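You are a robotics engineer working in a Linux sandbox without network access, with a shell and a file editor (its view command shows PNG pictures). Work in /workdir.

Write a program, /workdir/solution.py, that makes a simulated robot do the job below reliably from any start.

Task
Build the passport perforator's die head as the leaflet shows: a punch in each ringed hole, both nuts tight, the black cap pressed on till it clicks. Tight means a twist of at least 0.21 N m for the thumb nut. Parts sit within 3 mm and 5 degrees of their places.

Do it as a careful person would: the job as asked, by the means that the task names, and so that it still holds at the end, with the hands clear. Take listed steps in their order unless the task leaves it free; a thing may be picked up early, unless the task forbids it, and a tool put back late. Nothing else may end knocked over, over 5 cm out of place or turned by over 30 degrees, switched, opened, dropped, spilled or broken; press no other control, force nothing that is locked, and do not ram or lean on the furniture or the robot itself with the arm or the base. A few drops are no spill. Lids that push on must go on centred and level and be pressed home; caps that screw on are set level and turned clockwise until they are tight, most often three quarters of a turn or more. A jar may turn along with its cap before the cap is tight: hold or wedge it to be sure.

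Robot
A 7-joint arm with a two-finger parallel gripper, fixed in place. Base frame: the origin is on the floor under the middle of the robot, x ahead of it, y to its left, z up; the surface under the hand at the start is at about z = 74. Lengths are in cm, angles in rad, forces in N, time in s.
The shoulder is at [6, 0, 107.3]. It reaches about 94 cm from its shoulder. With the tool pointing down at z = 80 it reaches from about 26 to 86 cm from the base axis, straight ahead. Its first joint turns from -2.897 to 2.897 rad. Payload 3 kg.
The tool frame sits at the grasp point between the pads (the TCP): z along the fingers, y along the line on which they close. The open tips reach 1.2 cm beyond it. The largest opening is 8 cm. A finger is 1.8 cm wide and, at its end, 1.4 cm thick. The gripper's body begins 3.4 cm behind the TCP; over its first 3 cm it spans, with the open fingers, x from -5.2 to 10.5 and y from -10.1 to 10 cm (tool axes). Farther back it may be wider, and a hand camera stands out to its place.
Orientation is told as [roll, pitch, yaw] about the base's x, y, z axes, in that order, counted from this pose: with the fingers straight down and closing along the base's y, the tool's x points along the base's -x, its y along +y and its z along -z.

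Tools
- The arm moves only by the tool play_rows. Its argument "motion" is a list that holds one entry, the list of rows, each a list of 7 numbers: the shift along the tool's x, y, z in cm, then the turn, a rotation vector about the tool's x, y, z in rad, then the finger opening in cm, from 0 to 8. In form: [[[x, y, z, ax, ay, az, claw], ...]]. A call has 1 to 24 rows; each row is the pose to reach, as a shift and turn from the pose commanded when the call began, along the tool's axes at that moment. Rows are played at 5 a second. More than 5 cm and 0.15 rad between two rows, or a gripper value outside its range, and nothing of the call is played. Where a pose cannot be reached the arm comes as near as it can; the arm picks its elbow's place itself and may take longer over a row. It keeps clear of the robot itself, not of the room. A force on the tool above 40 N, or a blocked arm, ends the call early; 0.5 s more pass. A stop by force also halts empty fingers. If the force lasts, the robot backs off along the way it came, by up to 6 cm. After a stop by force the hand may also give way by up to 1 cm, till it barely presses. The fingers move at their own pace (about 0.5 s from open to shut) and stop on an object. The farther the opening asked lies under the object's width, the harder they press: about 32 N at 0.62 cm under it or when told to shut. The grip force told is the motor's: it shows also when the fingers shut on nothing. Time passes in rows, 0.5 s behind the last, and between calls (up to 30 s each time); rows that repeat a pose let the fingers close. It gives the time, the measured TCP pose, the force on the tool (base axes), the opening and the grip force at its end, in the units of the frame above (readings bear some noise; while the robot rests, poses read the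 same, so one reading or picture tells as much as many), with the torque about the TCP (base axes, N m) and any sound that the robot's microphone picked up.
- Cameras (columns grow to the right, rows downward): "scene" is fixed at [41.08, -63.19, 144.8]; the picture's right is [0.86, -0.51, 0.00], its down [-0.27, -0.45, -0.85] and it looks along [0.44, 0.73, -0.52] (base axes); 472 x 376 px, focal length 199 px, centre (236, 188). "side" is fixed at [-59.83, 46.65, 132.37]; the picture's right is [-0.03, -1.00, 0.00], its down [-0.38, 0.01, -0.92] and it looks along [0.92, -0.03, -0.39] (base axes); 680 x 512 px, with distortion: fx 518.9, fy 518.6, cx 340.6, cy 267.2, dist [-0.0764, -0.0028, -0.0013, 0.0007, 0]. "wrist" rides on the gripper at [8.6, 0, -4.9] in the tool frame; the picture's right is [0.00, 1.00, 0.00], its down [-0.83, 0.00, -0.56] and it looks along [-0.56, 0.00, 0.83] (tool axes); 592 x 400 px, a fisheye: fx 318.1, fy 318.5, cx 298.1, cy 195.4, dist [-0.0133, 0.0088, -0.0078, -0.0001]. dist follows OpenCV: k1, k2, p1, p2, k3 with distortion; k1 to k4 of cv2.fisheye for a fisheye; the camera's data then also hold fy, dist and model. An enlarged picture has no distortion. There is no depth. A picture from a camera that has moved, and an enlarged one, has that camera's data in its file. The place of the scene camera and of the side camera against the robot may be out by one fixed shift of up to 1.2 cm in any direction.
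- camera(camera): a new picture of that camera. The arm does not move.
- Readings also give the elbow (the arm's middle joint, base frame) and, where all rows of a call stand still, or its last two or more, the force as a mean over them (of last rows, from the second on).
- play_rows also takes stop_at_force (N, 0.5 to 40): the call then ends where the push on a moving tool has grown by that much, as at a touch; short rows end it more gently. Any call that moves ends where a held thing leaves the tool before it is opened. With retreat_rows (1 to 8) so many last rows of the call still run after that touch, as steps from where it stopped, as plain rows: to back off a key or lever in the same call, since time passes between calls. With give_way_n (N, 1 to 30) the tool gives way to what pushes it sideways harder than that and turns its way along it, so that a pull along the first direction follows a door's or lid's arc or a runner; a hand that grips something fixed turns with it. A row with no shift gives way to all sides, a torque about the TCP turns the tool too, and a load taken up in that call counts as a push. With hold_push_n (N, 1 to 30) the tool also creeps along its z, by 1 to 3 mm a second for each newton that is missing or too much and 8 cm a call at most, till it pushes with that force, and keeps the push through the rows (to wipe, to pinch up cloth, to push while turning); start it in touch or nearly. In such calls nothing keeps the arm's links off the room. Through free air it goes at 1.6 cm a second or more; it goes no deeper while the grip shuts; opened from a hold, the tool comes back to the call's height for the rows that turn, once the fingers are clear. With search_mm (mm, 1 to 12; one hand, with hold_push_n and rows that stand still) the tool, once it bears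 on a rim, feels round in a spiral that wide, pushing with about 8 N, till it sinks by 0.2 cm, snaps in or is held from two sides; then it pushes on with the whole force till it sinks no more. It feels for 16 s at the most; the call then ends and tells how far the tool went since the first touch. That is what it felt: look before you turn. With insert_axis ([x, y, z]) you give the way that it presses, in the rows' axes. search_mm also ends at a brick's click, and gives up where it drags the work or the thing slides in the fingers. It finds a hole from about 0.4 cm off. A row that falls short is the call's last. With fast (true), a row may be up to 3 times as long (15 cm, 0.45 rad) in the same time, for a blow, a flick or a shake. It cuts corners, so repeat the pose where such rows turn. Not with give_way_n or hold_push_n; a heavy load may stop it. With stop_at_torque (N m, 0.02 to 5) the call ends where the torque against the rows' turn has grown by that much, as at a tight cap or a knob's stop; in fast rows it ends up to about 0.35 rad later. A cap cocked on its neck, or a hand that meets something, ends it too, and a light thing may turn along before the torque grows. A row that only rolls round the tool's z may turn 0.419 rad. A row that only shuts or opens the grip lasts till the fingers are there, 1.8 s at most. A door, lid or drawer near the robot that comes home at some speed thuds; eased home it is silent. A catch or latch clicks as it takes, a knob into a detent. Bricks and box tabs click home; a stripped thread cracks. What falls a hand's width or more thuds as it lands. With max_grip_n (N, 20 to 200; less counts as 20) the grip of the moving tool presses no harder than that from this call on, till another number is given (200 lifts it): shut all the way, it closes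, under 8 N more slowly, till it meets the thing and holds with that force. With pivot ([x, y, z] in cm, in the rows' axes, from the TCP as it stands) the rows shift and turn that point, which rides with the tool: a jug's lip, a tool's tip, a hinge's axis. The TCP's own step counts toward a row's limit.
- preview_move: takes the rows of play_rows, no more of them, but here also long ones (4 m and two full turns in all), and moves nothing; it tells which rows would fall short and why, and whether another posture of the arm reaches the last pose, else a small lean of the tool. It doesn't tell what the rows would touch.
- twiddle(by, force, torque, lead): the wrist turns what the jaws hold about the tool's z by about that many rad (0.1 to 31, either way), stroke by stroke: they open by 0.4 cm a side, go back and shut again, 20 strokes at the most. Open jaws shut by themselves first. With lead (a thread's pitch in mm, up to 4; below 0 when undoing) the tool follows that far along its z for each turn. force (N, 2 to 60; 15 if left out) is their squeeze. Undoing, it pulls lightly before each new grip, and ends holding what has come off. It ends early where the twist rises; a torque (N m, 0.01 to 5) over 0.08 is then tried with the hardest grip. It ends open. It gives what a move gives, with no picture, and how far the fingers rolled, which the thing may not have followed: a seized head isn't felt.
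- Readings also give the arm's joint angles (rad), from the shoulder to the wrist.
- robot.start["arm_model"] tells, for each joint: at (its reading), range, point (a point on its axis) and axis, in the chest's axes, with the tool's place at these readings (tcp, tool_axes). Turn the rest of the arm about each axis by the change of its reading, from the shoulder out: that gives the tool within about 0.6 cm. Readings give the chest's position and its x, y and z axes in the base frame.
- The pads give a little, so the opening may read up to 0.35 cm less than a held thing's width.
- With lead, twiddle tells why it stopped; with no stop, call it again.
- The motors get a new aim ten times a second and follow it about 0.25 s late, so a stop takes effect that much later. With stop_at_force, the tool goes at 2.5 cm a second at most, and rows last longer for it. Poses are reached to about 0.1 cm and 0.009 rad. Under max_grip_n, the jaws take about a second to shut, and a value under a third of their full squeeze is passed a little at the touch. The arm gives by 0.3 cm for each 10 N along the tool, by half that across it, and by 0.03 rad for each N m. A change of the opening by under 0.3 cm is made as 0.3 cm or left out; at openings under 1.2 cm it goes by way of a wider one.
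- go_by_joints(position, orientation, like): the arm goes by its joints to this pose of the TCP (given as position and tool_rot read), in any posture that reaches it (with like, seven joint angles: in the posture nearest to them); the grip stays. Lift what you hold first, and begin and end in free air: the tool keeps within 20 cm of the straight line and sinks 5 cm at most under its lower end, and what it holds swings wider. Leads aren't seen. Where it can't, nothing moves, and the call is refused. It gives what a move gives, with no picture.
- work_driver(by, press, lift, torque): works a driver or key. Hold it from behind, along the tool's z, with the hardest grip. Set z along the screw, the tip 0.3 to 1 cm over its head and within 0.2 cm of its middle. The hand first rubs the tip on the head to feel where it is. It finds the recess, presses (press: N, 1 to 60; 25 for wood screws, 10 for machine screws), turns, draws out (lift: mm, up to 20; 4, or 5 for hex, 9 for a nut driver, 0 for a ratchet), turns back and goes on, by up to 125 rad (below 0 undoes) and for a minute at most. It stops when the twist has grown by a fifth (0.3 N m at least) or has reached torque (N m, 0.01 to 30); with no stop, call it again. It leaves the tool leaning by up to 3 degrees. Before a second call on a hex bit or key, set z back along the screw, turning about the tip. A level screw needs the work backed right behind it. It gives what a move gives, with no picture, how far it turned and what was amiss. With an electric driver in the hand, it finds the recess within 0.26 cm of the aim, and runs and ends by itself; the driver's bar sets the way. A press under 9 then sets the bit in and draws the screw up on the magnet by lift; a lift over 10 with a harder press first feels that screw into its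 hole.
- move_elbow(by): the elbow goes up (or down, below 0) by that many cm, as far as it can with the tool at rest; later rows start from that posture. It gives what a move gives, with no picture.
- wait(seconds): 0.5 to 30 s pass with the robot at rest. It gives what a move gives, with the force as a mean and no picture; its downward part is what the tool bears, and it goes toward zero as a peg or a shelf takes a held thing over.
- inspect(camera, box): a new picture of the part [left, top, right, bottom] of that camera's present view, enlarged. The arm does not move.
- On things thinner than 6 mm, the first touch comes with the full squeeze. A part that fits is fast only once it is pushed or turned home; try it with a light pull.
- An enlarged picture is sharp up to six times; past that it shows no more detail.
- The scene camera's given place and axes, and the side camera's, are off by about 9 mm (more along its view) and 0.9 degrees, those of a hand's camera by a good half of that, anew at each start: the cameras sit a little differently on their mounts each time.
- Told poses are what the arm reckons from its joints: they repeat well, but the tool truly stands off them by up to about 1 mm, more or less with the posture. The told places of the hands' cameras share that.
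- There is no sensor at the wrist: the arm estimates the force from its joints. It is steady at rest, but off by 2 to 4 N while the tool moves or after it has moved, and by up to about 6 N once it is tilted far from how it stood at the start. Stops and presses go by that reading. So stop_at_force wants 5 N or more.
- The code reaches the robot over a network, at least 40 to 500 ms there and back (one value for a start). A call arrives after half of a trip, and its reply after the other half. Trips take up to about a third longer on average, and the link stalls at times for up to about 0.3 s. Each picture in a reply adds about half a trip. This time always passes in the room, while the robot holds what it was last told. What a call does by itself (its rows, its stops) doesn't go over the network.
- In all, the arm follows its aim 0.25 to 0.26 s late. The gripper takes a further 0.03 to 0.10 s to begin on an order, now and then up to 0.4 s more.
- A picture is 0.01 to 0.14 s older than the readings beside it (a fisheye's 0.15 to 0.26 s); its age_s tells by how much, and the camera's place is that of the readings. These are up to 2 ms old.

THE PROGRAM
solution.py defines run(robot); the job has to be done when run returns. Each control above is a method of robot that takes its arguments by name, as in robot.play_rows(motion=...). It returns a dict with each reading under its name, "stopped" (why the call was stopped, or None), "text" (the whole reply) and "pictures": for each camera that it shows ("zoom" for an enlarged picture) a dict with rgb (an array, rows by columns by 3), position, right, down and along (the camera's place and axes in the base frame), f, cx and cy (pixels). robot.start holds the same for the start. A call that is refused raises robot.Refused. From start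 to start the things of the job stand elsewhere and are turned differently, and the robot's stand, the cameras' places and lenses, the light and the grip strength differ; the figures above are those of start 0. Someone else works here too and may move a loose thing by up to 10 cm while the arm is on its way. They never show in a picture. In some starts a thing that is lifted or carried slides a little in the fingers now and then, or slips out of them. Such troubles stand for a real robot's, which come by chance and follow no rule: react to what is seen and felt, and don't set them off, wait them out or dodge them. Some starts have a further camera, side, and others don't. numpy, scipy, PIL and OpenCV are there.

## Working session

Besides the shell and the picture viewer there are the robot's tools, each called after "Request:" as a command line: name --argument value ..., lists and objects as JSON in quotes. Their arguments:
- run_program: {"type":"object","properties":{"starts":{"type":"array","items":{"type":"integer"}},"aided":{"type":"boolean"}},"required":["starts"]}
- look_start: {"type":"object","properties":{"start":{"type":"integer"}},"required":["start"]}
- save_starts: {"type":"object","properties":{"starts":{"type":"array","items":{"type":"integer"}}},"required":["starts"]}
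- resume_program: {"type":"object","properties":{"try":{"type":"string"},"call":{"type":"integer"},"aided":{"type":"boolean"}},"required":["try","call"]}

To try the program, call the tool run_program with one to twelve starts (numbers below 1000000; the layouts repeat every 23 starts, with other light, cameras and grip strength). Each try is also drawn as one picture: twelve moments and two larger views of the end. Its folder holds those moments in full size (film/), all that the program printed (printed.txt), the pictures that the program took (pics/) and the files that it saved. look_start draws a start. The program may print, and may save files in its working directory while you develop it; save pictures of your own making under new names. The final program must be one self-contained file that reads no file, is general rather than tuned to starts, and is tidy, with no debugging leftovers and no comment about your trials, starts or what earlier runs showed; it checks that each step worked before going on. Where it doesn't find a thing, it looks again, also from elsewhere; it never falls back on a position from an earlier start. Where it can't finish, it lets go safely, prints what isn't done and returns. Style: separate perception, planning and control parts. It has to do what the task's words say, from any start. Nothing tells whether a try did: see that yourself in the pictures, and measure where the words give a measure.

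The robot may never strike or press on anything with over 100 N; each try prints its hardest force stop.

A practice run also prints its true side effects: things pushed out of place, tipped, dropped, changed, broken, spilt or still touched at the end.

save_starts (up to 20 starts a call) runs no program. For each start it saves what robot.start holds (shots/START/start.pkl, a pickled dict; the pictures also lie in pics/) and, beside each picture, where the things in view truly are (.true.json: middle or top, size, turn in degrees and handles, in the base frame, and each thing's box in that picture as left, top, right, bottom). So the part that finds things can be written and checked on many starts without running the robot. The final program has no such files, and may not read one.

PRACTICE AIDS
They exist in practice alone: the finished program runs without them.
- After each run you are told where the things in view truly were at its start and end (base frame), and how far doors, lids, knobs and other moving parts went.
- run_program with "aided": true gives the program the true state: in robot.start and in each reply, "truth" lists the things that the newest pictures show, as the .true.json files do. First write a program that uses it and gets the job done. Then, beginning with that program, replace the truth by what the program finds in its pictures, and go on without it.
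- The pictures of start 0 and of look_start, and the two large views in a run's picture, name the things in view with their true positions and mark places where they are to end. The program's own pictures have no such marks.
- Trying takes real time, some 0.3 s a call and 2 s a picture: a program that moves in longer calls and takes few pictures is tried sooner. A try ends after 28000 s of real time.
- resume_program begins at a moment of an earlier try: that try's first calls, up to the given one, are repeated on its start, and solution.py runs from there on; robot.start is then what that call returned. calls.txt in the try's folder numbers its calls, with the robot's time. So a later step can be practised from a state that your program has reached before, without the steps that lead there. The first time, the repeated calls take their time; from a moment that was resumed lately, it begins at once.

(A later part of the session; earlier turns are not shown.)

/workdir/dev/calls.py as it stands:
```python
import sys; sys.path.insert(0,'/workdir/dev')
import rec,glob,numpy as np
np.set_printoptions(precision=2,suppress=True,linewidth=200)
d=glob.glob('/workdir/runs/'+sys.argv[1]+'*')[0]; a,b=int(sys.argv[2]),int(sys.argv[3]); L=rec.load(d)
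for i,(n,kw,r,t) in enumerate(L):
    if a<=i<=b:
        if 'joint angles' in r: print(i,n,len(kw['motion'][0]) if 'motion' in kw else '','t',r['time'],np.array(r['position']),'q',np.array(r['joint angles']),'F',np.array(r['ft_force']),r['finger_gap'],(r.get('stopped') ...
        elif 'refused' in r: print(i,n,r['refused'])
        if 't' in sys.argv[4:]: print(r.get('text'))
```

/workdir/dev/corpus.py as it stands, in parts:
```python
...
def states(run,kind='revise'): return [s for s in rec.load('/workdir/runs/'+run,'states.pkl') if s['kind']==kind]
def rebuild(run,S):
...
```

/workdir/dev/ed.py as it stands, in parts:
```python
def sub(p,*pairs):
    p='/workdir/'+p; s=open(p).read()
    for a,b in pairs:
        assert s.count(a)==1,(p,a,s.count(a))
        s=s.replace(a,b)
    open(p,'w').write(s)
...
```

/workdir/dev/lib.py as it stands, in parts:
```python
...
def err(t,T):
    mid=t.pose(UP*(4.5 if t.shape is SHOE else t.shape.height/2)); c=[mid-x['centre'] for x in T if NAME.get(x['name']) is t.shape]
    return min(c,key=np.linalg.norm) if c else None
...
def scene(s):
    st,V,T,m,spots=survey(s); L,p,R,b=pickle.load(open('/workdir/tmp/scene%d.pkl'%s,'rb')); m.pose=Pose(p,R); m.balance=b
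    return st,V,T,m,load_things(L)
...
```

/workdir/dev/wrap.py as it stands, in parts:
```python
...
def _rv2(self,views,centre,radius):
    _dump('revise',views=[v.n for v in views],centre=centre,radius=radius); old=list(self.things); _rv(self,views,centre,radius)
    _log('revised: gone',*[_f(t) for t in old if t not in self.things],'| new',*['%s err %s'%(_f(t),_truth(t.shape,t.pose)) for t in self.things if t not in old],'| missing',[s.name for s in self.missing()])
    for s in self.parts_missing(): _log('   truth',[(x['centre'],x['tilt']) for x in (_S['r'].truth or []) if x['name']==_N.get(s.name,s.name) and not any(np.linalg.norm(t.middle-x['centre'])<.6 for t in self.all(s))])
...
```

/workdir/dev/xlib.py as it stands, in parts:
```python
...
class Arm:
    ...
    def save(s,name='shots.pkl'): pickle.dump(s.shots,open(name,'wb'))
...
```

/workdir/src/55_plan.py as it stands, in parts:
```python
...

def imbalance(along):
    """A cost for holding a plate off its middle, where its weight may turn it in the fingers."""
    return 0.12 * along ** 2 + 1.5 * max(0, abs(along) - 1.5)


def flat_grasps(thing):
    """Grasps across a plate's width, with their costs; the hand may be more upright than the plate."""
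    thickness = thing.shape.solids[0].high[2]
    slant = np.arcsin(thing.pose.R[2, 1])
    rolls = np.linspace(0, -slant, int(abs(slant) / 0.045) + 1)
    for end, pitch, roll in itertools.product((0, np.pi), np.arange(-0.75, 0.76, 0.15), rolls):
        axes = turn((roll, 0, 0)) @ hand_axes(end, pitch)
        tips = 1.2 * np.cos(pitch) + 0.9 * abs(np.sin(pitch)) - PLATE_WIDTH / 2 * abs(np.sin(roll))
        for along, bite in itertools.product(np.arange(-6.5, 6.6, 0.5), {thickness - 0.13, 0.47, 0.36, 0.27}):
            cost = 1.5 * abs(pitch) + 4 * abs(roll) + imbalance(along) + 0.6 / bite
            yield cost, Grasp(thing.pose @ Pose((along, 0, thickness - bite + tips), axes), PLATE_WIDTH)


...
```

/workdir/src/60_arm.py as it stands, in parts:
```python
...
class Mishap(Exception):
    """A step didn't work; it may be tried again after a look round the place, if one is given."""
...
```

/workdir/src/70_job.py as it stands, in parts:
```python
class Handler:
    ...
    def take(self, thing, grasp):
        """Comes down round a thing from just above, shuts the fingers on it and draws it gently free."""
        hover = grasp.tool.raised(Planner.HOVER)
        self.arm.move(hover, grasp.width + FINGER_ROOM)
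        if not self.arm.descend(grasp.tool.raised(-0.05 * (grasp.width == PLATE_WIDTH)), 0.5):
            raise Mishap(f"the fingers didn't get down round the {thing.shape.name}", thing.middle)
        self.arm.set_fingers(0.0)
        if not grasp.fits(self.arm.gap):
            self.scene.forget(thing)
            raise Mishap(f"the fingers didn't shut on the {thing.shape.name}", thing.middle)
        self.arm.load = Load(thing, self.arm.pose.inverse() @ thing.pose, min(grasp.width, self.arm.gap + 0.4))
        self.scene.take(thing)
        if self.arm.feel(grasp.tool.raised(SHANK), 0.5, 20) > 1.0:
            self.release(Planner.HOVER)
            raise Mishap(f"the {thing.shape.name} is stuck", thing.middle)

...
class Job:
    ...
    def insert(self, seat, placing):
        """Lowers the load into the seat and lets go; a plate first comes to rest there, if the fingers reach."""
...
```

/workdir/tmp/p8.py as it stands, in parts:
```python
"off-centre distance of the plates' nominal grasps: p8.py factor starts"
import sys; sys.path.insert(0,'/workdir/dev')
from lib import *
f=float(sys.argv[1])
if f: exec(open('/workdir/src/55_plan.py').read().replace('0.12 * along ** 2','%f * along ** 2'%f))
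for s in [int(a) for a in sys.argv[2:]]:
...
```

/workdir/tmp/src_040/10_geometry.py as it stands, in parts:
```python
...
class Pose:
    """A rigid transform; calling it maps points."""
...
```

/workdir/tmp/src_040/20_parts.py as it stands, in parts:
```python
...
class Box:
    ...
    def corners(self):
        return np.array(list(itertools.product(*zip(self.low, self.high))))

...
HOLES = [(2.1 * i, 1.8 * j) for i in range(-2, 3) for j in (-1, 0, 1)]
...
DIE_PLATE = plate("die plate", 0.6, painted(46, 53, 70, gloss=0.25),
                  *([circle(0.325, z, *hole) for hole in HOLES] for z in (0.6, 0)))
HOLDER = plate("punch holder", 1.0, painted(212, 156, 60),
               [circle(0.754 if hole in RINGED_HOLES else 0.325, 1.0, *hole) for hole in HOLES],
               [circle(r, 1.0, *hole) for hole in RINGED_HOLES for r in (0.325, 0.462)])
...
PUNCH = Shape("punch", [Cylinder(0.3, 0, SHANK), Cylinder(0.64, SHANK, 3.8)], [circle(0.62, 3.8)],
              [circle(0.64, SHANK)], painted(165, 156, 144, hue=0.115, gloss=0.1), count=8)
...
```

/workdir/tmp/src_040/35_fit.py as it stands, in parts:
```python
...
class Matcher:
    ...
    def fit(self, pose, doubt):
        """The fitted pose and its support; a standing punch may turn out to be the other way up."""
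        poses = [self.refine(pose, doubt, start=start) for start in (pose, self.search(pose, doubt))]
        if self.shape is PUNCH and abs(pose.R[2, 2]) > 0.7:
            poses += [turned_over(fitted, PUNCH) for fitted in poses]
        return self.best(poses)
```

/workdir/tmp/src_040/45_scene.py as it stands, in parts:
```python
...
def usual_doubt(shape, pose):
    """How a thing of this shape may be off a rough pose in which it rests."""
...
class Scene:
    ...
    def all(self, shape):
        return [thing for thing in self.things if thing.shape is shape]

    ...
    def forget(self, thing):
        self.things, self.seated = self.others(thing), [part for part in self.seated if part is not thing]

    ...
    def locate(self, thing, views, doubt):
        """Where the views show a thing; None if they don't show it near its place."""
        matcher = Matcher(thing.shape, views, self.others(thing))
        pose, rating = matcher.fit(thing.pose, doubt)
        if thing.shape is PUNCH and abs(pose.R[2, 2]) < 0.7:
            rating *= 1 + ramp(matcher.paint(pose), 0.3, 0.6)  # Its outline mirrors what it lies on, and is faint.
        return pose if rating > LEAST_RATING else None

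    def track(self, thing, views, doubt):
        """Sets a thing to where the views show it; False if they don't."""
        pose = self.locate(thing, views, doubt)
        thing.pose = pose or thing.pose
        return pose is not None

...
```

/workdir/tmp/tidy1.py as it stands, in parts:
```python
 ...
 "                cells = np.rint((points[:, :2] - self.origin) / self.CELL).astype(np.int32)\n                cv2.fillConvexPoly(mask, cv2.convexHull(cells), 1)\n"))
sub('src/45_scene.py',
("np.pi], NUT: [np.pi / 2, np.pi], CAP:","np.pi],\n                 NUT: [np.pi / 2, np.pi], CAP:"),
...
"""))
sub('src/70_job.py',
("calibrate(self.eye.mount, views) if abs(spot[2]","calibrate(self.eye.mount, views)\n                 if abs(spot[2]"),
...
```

```bash
cd /workdir && for s in 0 2 4 16; do echo "== $s"; grep "wipe\|DROP\|MISHAP\|revised\|> take\|drag_free" runs/042_start$s/trace.txt | sed 's/  */ /g; s/| missing \[\]//; s/revised: gone//' | cut -c1-165 | grep -v "take spring\| | new $" | head -11; done
```

```text
== 0
 41 88.9 > take die plate@[33.61 30.81 73.95] w5.6 [33.61 30.81 75.39]/[ 1.99 -0. -0. ]
 56 129.8 > wipe [13.67 4.2 0. ] 14
 59 144.5 wiped [90.34 26.06 76.4 ]/[-2.84 0.81 -0. ] None
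 60 146.1 DROP far
 71 167.1  thumb nut@[80.66 28.88 74. ] die plate@[78.63 22.35 74. ] | new die plate@[91.36 26.52 73.99] err [-0.03 0.02 -0.01] thumb nut@[94.31 33.97 74. ] err [-0.
 81 198.9  punch@[69.12 17.59 74. ] | new punch@[69.94 17.36 74.3 ]T1.45 err [-0.04 -0.11 0.03] 
 81 198.9 > drag_free die plate@[91.39 26.53 73.96]
 84 221.6 > wipe [-9.55 -2.97 0. ] 14
 86 232.0 wiped [81.08 21.18 76.11]/[-2.84 0.67 0. ] None
 96 253.0  die plate@[91.39 26.53 73.96] | new die plate@[83.07 23.26 73.99] err [-0.02 0.06 -0.01] 
 98 266.3 > take die plate@[83.07 23.3 74. ] w5.6 [83.17 22.31 75.55]/[-1.48 0.3 -0. ]
== 2
 40 78.7 > take punch holder@[28.47 57.51 75.42] w5.6 [28.47 57.5 76.75]/[ 2.51 -0. -0. ]
 58 132.9 > wipe [13.72 4.05 0. ] 14
 59 134.9 wiped [77.1 21.01 76.86]/[-2.85 0.77 -0. ] stopped in row 7: the force on the tool passed its limit at 40 N (the readings are from after the stop); the com
 60 136.4 DROP far
 85 193.8 > take die plate@[20.76 47.38 74.81]T0.11 w5.6 [20.81 48.78 76.36]/[-1.51 -0.08 -0.08]
 138 303.4 > take punch holder@[78.96 21.44 74.05] w5.6 [79.24 20.48 75.38]/[ 1.86 0. -0. ]
== 4
 41 80.0 > take die plate@[37.37 31.64 73.99] w5.6 [37.37 31.64 75.44]/[ 1.49 0.15 -0. ]
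 54 122.2 > wipe [12.54 6.88 0. ] 14
 55 124.2 wiped [71. 35.67 76.9 ]/[-2.64 0.76 -0. ] stopped in row 7: the force on the tool passed its limit at 40 N (the readings are from after the stop); the comm
 56 125.7 DROP far
 77 162.4 > drag_free die plate@[71.81 36.38 74.01]
 77 162.4 MISHAP the die plate can't be grasped
 87 181.9 > drag_free die plate@[71.81 36.41 74. ]
 87 181.9 MISHAP the die plate can't be grasped
 97 201.0 > drag_free die plate@[71.81 36.39 74.01]
 97 201.0 MISHAP the die plate can't be grasped
 107 220.3 > drag_free die plate@[71.82 36.4 73.95]
== 16
 41 84.8 > take punch holder@[32.55 25.81 74.02] w5.6 [29.82 29.99 76.18]/[ 2.15 0.6 -0. ]
 47 125.8 MISHAP there is no free spot for the punch holder
 56 149.9 > take die plate@[16.59 47. 73.97] w5.6 [17.21 46.21 75.41]/[ 2.23 -0. 0. ]
 118 280.8 > take punch holder@[64.04 3.56 74.03] w5.6 [64.04 3.56 75.36]/[0.85 0. 0. ]
```

```bash
cd /workdir && python dev/calls.py 042_start4 53 56 | cut -c1-150; python dev/calls.py 042_start2 57 60 | cut -c1-150; python -c "
from PIL import Image
im=Image.open('runs/042_start4/film.png'); print(im.size); im.crop((660,600,1260,1000)).save('tmp/a.png')"
```

```text
53 go_by_joints  t 116.8 [70.66 35.53 82.12] q [ 0.5   0.86  0.    1.85  0.01 -0.38 -3.15] F [-2.3  2.5 -1.3] 0.0 
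54 play_rows 24 t 122.2 [70.65 35.53 76.98] q [ 0.51  0.99 -0.01  1.77 -0.02 -0.41 -3.12] F [-0.8 -0.8 -0.7] 0.0 stopped in row 24: the force on the t
55 play_rows 24 t 124.2 [71.   35.67 76.9 ] q [ 0.51  0.99 -0.02  1.75 -0.02 -0.36 -3.11] F [-2.5  0.5 -2.1] 0.0 stopped in row 7: the force on the to
56 play_rows 4 t 125.7 [70.98 35.6  82.78] q [ 0.52  0.84 -0.03  1.85 -0.05 -0.32 -3.08] F [-2.5  2.8 -1.8] 0.0 
57 go_by_joints  t 127.2 [76.71 20.87 82.49] q [ 0.31  0.85 -0.05  1.86 -0.11 -0.37 -3.02] F [ 1.3  2.3 -0.1] 0.0 
58 play_rows 24 t 132.9 [76.83 20.91 76.99] q [ 0.34  0.99 -0.09  1.77 -0.1  -0.42 -2.99] F [-3.6 -1.1  6.2] 0.0 stopped in row 24: the force on the t
59 play_rows 24 t 134.9 [77.1  21.01 76.86] q [ 0.33  0.99 -0.07  1.75 -0.13 -0.37 -2.98] F [1.3 0.8 1.1] 0.0 stopped in row 7: the force on the tool 
60 play_rows 4 t 136.4 [77.06 21.   82.75] q [ 0.33  0.84 -0.08  1.84 -0.16 -0.32 -2.96] F [1.5 1.  0.5] 0.0 
(1280, 1000)
```

View /workdir/tmp/a.png

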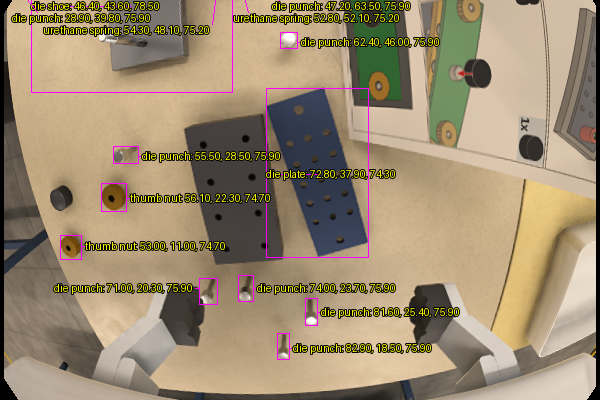

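```bash
cd /workdir && cat > tmp/e1.py <<'E'
import sys; sys.path.insert(0,'/workdir/dev')
from ed import *
sub('src/45_scene.py',('''        pose, rating = matcher.fit(thing.pose, doubt)
        if thing.shape is PUNCH and''','''        pose, rating = matcher.fit(thing.pose, doubt)
        if thing.shape in (DIE_PLATE, HOLDER) and rating < 0.55:  # One row of holes may pass for the next.
            fits = [matcher.fit(thing.pose @ Pose((*hole, 0)), doubt) for hole in HOLES if 0 < np.hypot(*hole) < 3]
            pose, rating = max([(pose, rating), *((near, support - 0.1) for near, support in fits)], key=lambda f: f[1])
        if thing.shape is PUNCH and'''))
sub('src/70_job.py',('''            raise Mishap(f"the fingers didn't get down round the {thing.shape.name}", thing.middle)
''','''            self.scene.forget(thing)
            raise Mishap(f"the fingers didn't get down round the {thing.shape.name}", thing.middle)
'''))
sub('src/55_plan.py',('''def imbalance(along):
    """A cost for holding a plate off its middle, where its weight may turn it in the fingers."""
    return 0.12 * along ** 2 + 1.5 * max(0, abs(along) - 1.5)
''','''def imbalance(along, pitch=0.0):
    """A cost for holding a plate off its middle, where its weight may turn it, the more so in the pads' corners."""
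    lever = abs(along) * (1 + 3 * abs(pitch))
    return 0.12 * lever ** 2 + 1.5 * max(0, lever - 1.5)
'''),("4 * abs(roll) + imbalance(along) + 0.6 / bite","4 * abs(roll) + imbalance(along, pitch) + 0.6 / bite"))
E
python tmp/e1.py; export OMP_NUM_THREADS=1 OPENBLAS_NUM_THREADS=1; cat > tmp/r5.py <<'E'
import sys; sys.path.insert(0,'/workdir/dev')
from corpus import *
run='042_start9'
for S in [s for s in states(run) if s['n']>100][:2]:
    sc,V,T,m=rebuild(run,S); p=sc.all(DIE_PLATE)[0]; a=err(p,T); sc.track(p,V,usual_doubt(p.shape,p.pose)/2); print(a,err(p,T))
E
timeout 200 python tmp/r5.py; cat tmp/p8.py | cut -c1-330; timeout 350 python -u tmp/p8.py 0 $(seq 0 22) | cut -c1-200
```

```text
[ 1.77   0.482 -0.011] [ 0.118 -0.125 -0.053]
[1.68  0.567 0.019] [ 0.011 -0.14  -0.027]
"off-centre distance of the plates' nominal grasps: p8.py factor starts"
import sys; sys.path.insert(0,'/workdir/dev')
from lib import *
f=float(sys.argv[1])
if f: exec(open('/workdir/src/55_plan.py').read().replace('0.12 * along ** 2','%f * along ** 2'%f))
for s in [int(a) for a in sys.argv[2:]]:
    st,V,T,m,K=scene(s); k=Kinematics(st); fixed=[]; here=k.from_polar(60,k.bearing(K[0].pose.p),104,-3,.4); out=[]; t0=time.time()
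    for seat in SEATS[:13]:
        base=next(t for t in K if t.shape is seat.base); th=next(t for t in K if t.shape is seat.shape and t not in fixed)
        if seat.shape in PLATES:
            P=Planner(k,[t for t in K if t is not th],here)
            g,c=P.grasp(th,lambda L:P.placing(L,alike(seat.pose(base),seat.shape,12),seat.entry,seat.drop)[1])
            if g is None: out.append('NOGRASP')
            else:
                L=Load(th,g.tool.inverse()@th.pose,g.width); pl,_=P.placing(L,alike(seat.pose(base),seat.shape),seat.entry,seat.drop); q=th.pose.inverse()@g.tool
                out.append('%s w%.1f off%4.1f p%5.2f c%4.1f d%.1f room%.2f/%.2f'%(seat.shape.name[:3],g.width,abs(q((0,0,.9))[0]),hand_angles(q.R)[1],c,pl.drop,P.clearance(g.tool,g.width+1,.8),P.clearance((pl.goal@L.grip.inverse()).raised(pl.drop),g.width+1,.8)))
        th.pose=seat.pose(base); fixed.append(th)
    print('%2d %2.0fs'%(s,time.time()-t0),*out,sep=' | ',flush=True)
 0  4s | die w5.6 off 1.0 p 0.00 c 2.4 d0.3 room0.80/0.46 | pun w5.6 off 0.5 p-0.00 c 1.0 d0.0 room0.56/0.80 | bac w1.6 off 0.0 p 0.39 c 7.0 d0.0 room0.80/0.80
 1 10s | die w5.6 off 0.0 p 0.00 c 4.9 d1.5 room0.80/0.47 | pun w5.6 off 0.0 p 0.00 c 3.6 d0.0 room0.17/0.80 | bac w5.6 off 0.0 p 0.00 c 2.5 d0.0 room0.26/0.80
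 2  6s | die w5.6 off 0.9 p-0.15 c 3.5 d0.3 room0.29/0.55 | pun w5.6 off 0.0 p 0.00 c 0.8 d0.0 room0.80/0.80 | bac w5.6 off 0.0 p 0.00 c 1.4 d0.0 room0.80/0.80
 3  2s | die w5.6 off 1.5 p 0.00 c 2.0 d0.4 room0.80/0.58 | pun w5.6 off 0.1 p-0.45 c 5.0 d0.0 room0.17/0.80 | bac w1.6 off 0.0 p 0.13 c 5.7 d0.0 room0.80/0.80
 4  1s | die w5.6 off 1.0 p 0.00 c 2.4 d0.3 room0.80/0.46 | pun w5.6 off 0.5 p 0.00 c 0.9 d0.0 room0.80/0.80 | bac w5.6 off 0.0 p 0.00 c 1.5 d0.0 room0.80/0.80
 5  2s | die w5.6 off 1.0 p 0.00 c 2.0 d0.3 room0.80/0.43 | pun w5.6 off 0.4 p-0.45 c 4.2 d0.0 room0.80/0.80 | bac w1.6 off 0.0 p 0.00 c 5.5 d0.0 room0.80/0.80
 6  3s | die w5.6 off 1.5 p-0.00 c 6.1 d1.5 room0.49/0.26 | pun w5.6 off 0.0 p 0.00 c 1.7 d0.0 room0.52/0.80 | bac w5.6 off 0.1 p 0.45 c 5.0 d0.0 room0.27/0.42
 7  2s | die w5.6 off 1.5 p 0.00 c 2.1 d0.4 room0.80/0.58 | pun w5.6 off 0.5 p 0.00 c 1.8 d0.0 room0.61/0.80 | bac w5.6 off 1.0 p 0.00 c 1.9 d0.0 room0.65/0.80
 8  8s | NOGRASP | pun w5.6 off 0.0 p 0.00 c 0.9 d0.0 room0.80/0.80 | bac w5.6 off 1.5 p 0.00 c 1.9 d0.0 room0.76/0.80
 9  3s | NOGRASP | pun w5.6 off 1.0 p 0.00 c 1.1 d0.0 room0.68/0.80 | bac w1.6 off 0.0 p 0.00 c 4.9 d0.0 room0.80/0.80
10  1s | die w5.6 off 1.5 p 0.00 c 4.1 d0.1 room0.17/0.48 | pun w5.6 off 0.0 p 0.00 c 0.8 d0.0 room0.80/0.80 | bac w1.6 off 0.0 p 0.13 c 5.8 d0.0 room0.80/0.80
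11  1s | die w5.6 off 1.0 p 0.00 c 2.0 d0.3 room0.80/0.43 | pun w5.6 off 0.5 p 0.00 c 1.5 d0.0 room0.80/0.80 | bac w5.6 off 0.5 p-0.00 c 2.6 d0.0 room0.22/0.80
12  9s | die w5.6 off 0.9 p-0.15 c 3.6 d0.3 room0.31/0.55 | pun w5.6 off 0.0 p 0.00 c 0.9 d0.0 room0.80/0.80 | bac w1.6 off 0.1 p 0.65 c 8.8 d0.0 room0.80/0.80
13  7s | die w5.6 off 1.0 p 0.00 c 3.4 d0.6 room0.62/0.55 | pun w5.6 off 2.0 p 0.00 c 2.3 d0.0 room0.48/0.80 | bac w5.6 off 0.3 p-0.30 c 3.8 d0.0 room0.60/0.80
14  4s | die w5.6 off 1.5 p-0.00 c 3.0 d0.3 room0.26/0.54 | pun w5.6 off 0.0 p 0.00 c 1.4 d0.0 room0.80/0.80 | bac w1.6 off 0.3 p 0.52 c 9.1 d0.0 room0.56/0.80
15  1s | die w5.6 off 1.0 p 0.00 c 2.0 d0.3 room0.80/0.43 | pun w5.6 off 0.0 p 0.00 c 1.4 d0.0 room0.80/0.80 | bac w5.6 off 0.0 p 0.00 c 1.4 d0.0 room0.80/0.80
16  1s | die w5.6 off 1.0 p 0.00 c 2.0 d0.3 room0.80/0.43 | pun w5.6 off 0.5 p 0.00 c 1.4 d0.0 room0.80/0.80 | bac w5.6 off 0.4 p 0.15 c 2.4 d0.0 room0.37/0.80
17  3s | die w5.6 off 1.0 p-0.00 c 2.8 d0.3 room0.31/0.46 | pun w5.6 off 0.0 p 0.00 c 1.4 d0.0 room0.80/0.80 | bac w5.6 off 0.0 p 0.00 c 1.8 d0.0 room0.80/0.80
18  1s | die w5.6 off 1.5 p 0.00 c 2.2 d0.4 room0.80/0.52 | pun w5.6 off 0.0 p 0.00 c 0.9 d0.0 room0.80/0.80 | bac w5.6 off 0.2 p 0.30 c 3.8 d0.0 room0.40/0.80
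19  3s | die w5.6 off 1.0 p-0.00 c 2.2 d0.3 room0.80/0.46 | pun w5.6 off 0.0 p 0.00 c 0.8 d0.0 room0.80/0.80 | bac w1.6 off 0.0 p 0.39 c 7.8 d0.0 room0.80/0.80
20  1s | die w5.6 off 1.5 p 0.00 c 3.0 d0.4 room0.23/0.58 | pun w5.6 off 0.0 p 0.00 c 0.8 d0.0 room0.80/0.80 | bac w1.6 off 0.0 p 0.00 c 4.9 d0.0 room0.80/0.80
21  2s | die w5.6 off 0.5 p 0.00 c 7.0 d1.5 room0.26/0.48 | pun w5.6 off 0.0 p 0.00 c 0.9 d0.0 room0.80/0.80 | bac w5.6 off 0.0 p 0.00 c 2.0 d0.0 room0.51/0.80
22  5s | die w5.6 off 0.5 p-0.00 c 5.0 d1.3 room0.80/0.56 | pun w5.6 off 0.0 p 0.00 c 0.9 d0.0 room0.80/0.80 | bac w5.6 off 1.0 p 0.00 c 2.3 d0.0 room0.51/0.80
```

```bash
cd /workdir && cat dev/cfg.json && ls src && wc -l src/* && cat dev/build.sh && ls runs | tail -20
```

```text
{"69":{"stop":14},"0":{"plant":{"1":"far0"},"stop":2},"2":{"plant":{"1":"far1"},"stop":5},"4":{"plant":{"1":"far0.5"},"stop":2},"16":{"plant":{"1":"far1-.3"},"stop":5},"8":{"stop":2},"9":{"stop":2},
"12": {"plant": {"7": "corridor", "9": "corridor"}, "stop": 13}}
00_head.py
10_geometry.py
20_parts.py
30_views.py
35_fit.py
37_calib.py
40_detect.py
45_scene.py
50_kinematics.py
55_plan.py
60_arm.py
70_job.py
     6 src/00_head.py
   111 src/10_geometry.py
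   314 src/20_parts.py
   111 src/30_views.py
   174 src/35_fit.py
    72 src/37_calib.py
   101 src/40_detect.py
   341 src/45_scene.py
    91 src/50_kinematics.py
   404 src/55_plan.py
   130 src/60_arm.py
   548 src/70_job.py
  2403 total
#!/bin/bash
# build.sh [dev]  -> solution.py
cd /workdir
python - "$@" <<'PY'
import glob,sys
parts=[open(f).read().strip('\n') for f in sorted(glob.glob('src/[0-9]*.py'))]
text=parts[0]+'\n'+'\n\n\n'.join(parts[1:])+'\n'
if 'dev' in sys.argv: text+=open('dev/wrap.py').read()
compile(text,'solution.py','exec'); open('solution.py','w').write(text); print(len(text.splitlines()),'lines')
PY
040_start17
040_start3
040_start6
041_start60
041_start61
041_start62
041_start63
041_start64
041_start65
041_start66
041_start67
041_start68
041_start69
042_start0
042_start12
042_start16
042_start2
042_start4
042_start69
042_start9
```

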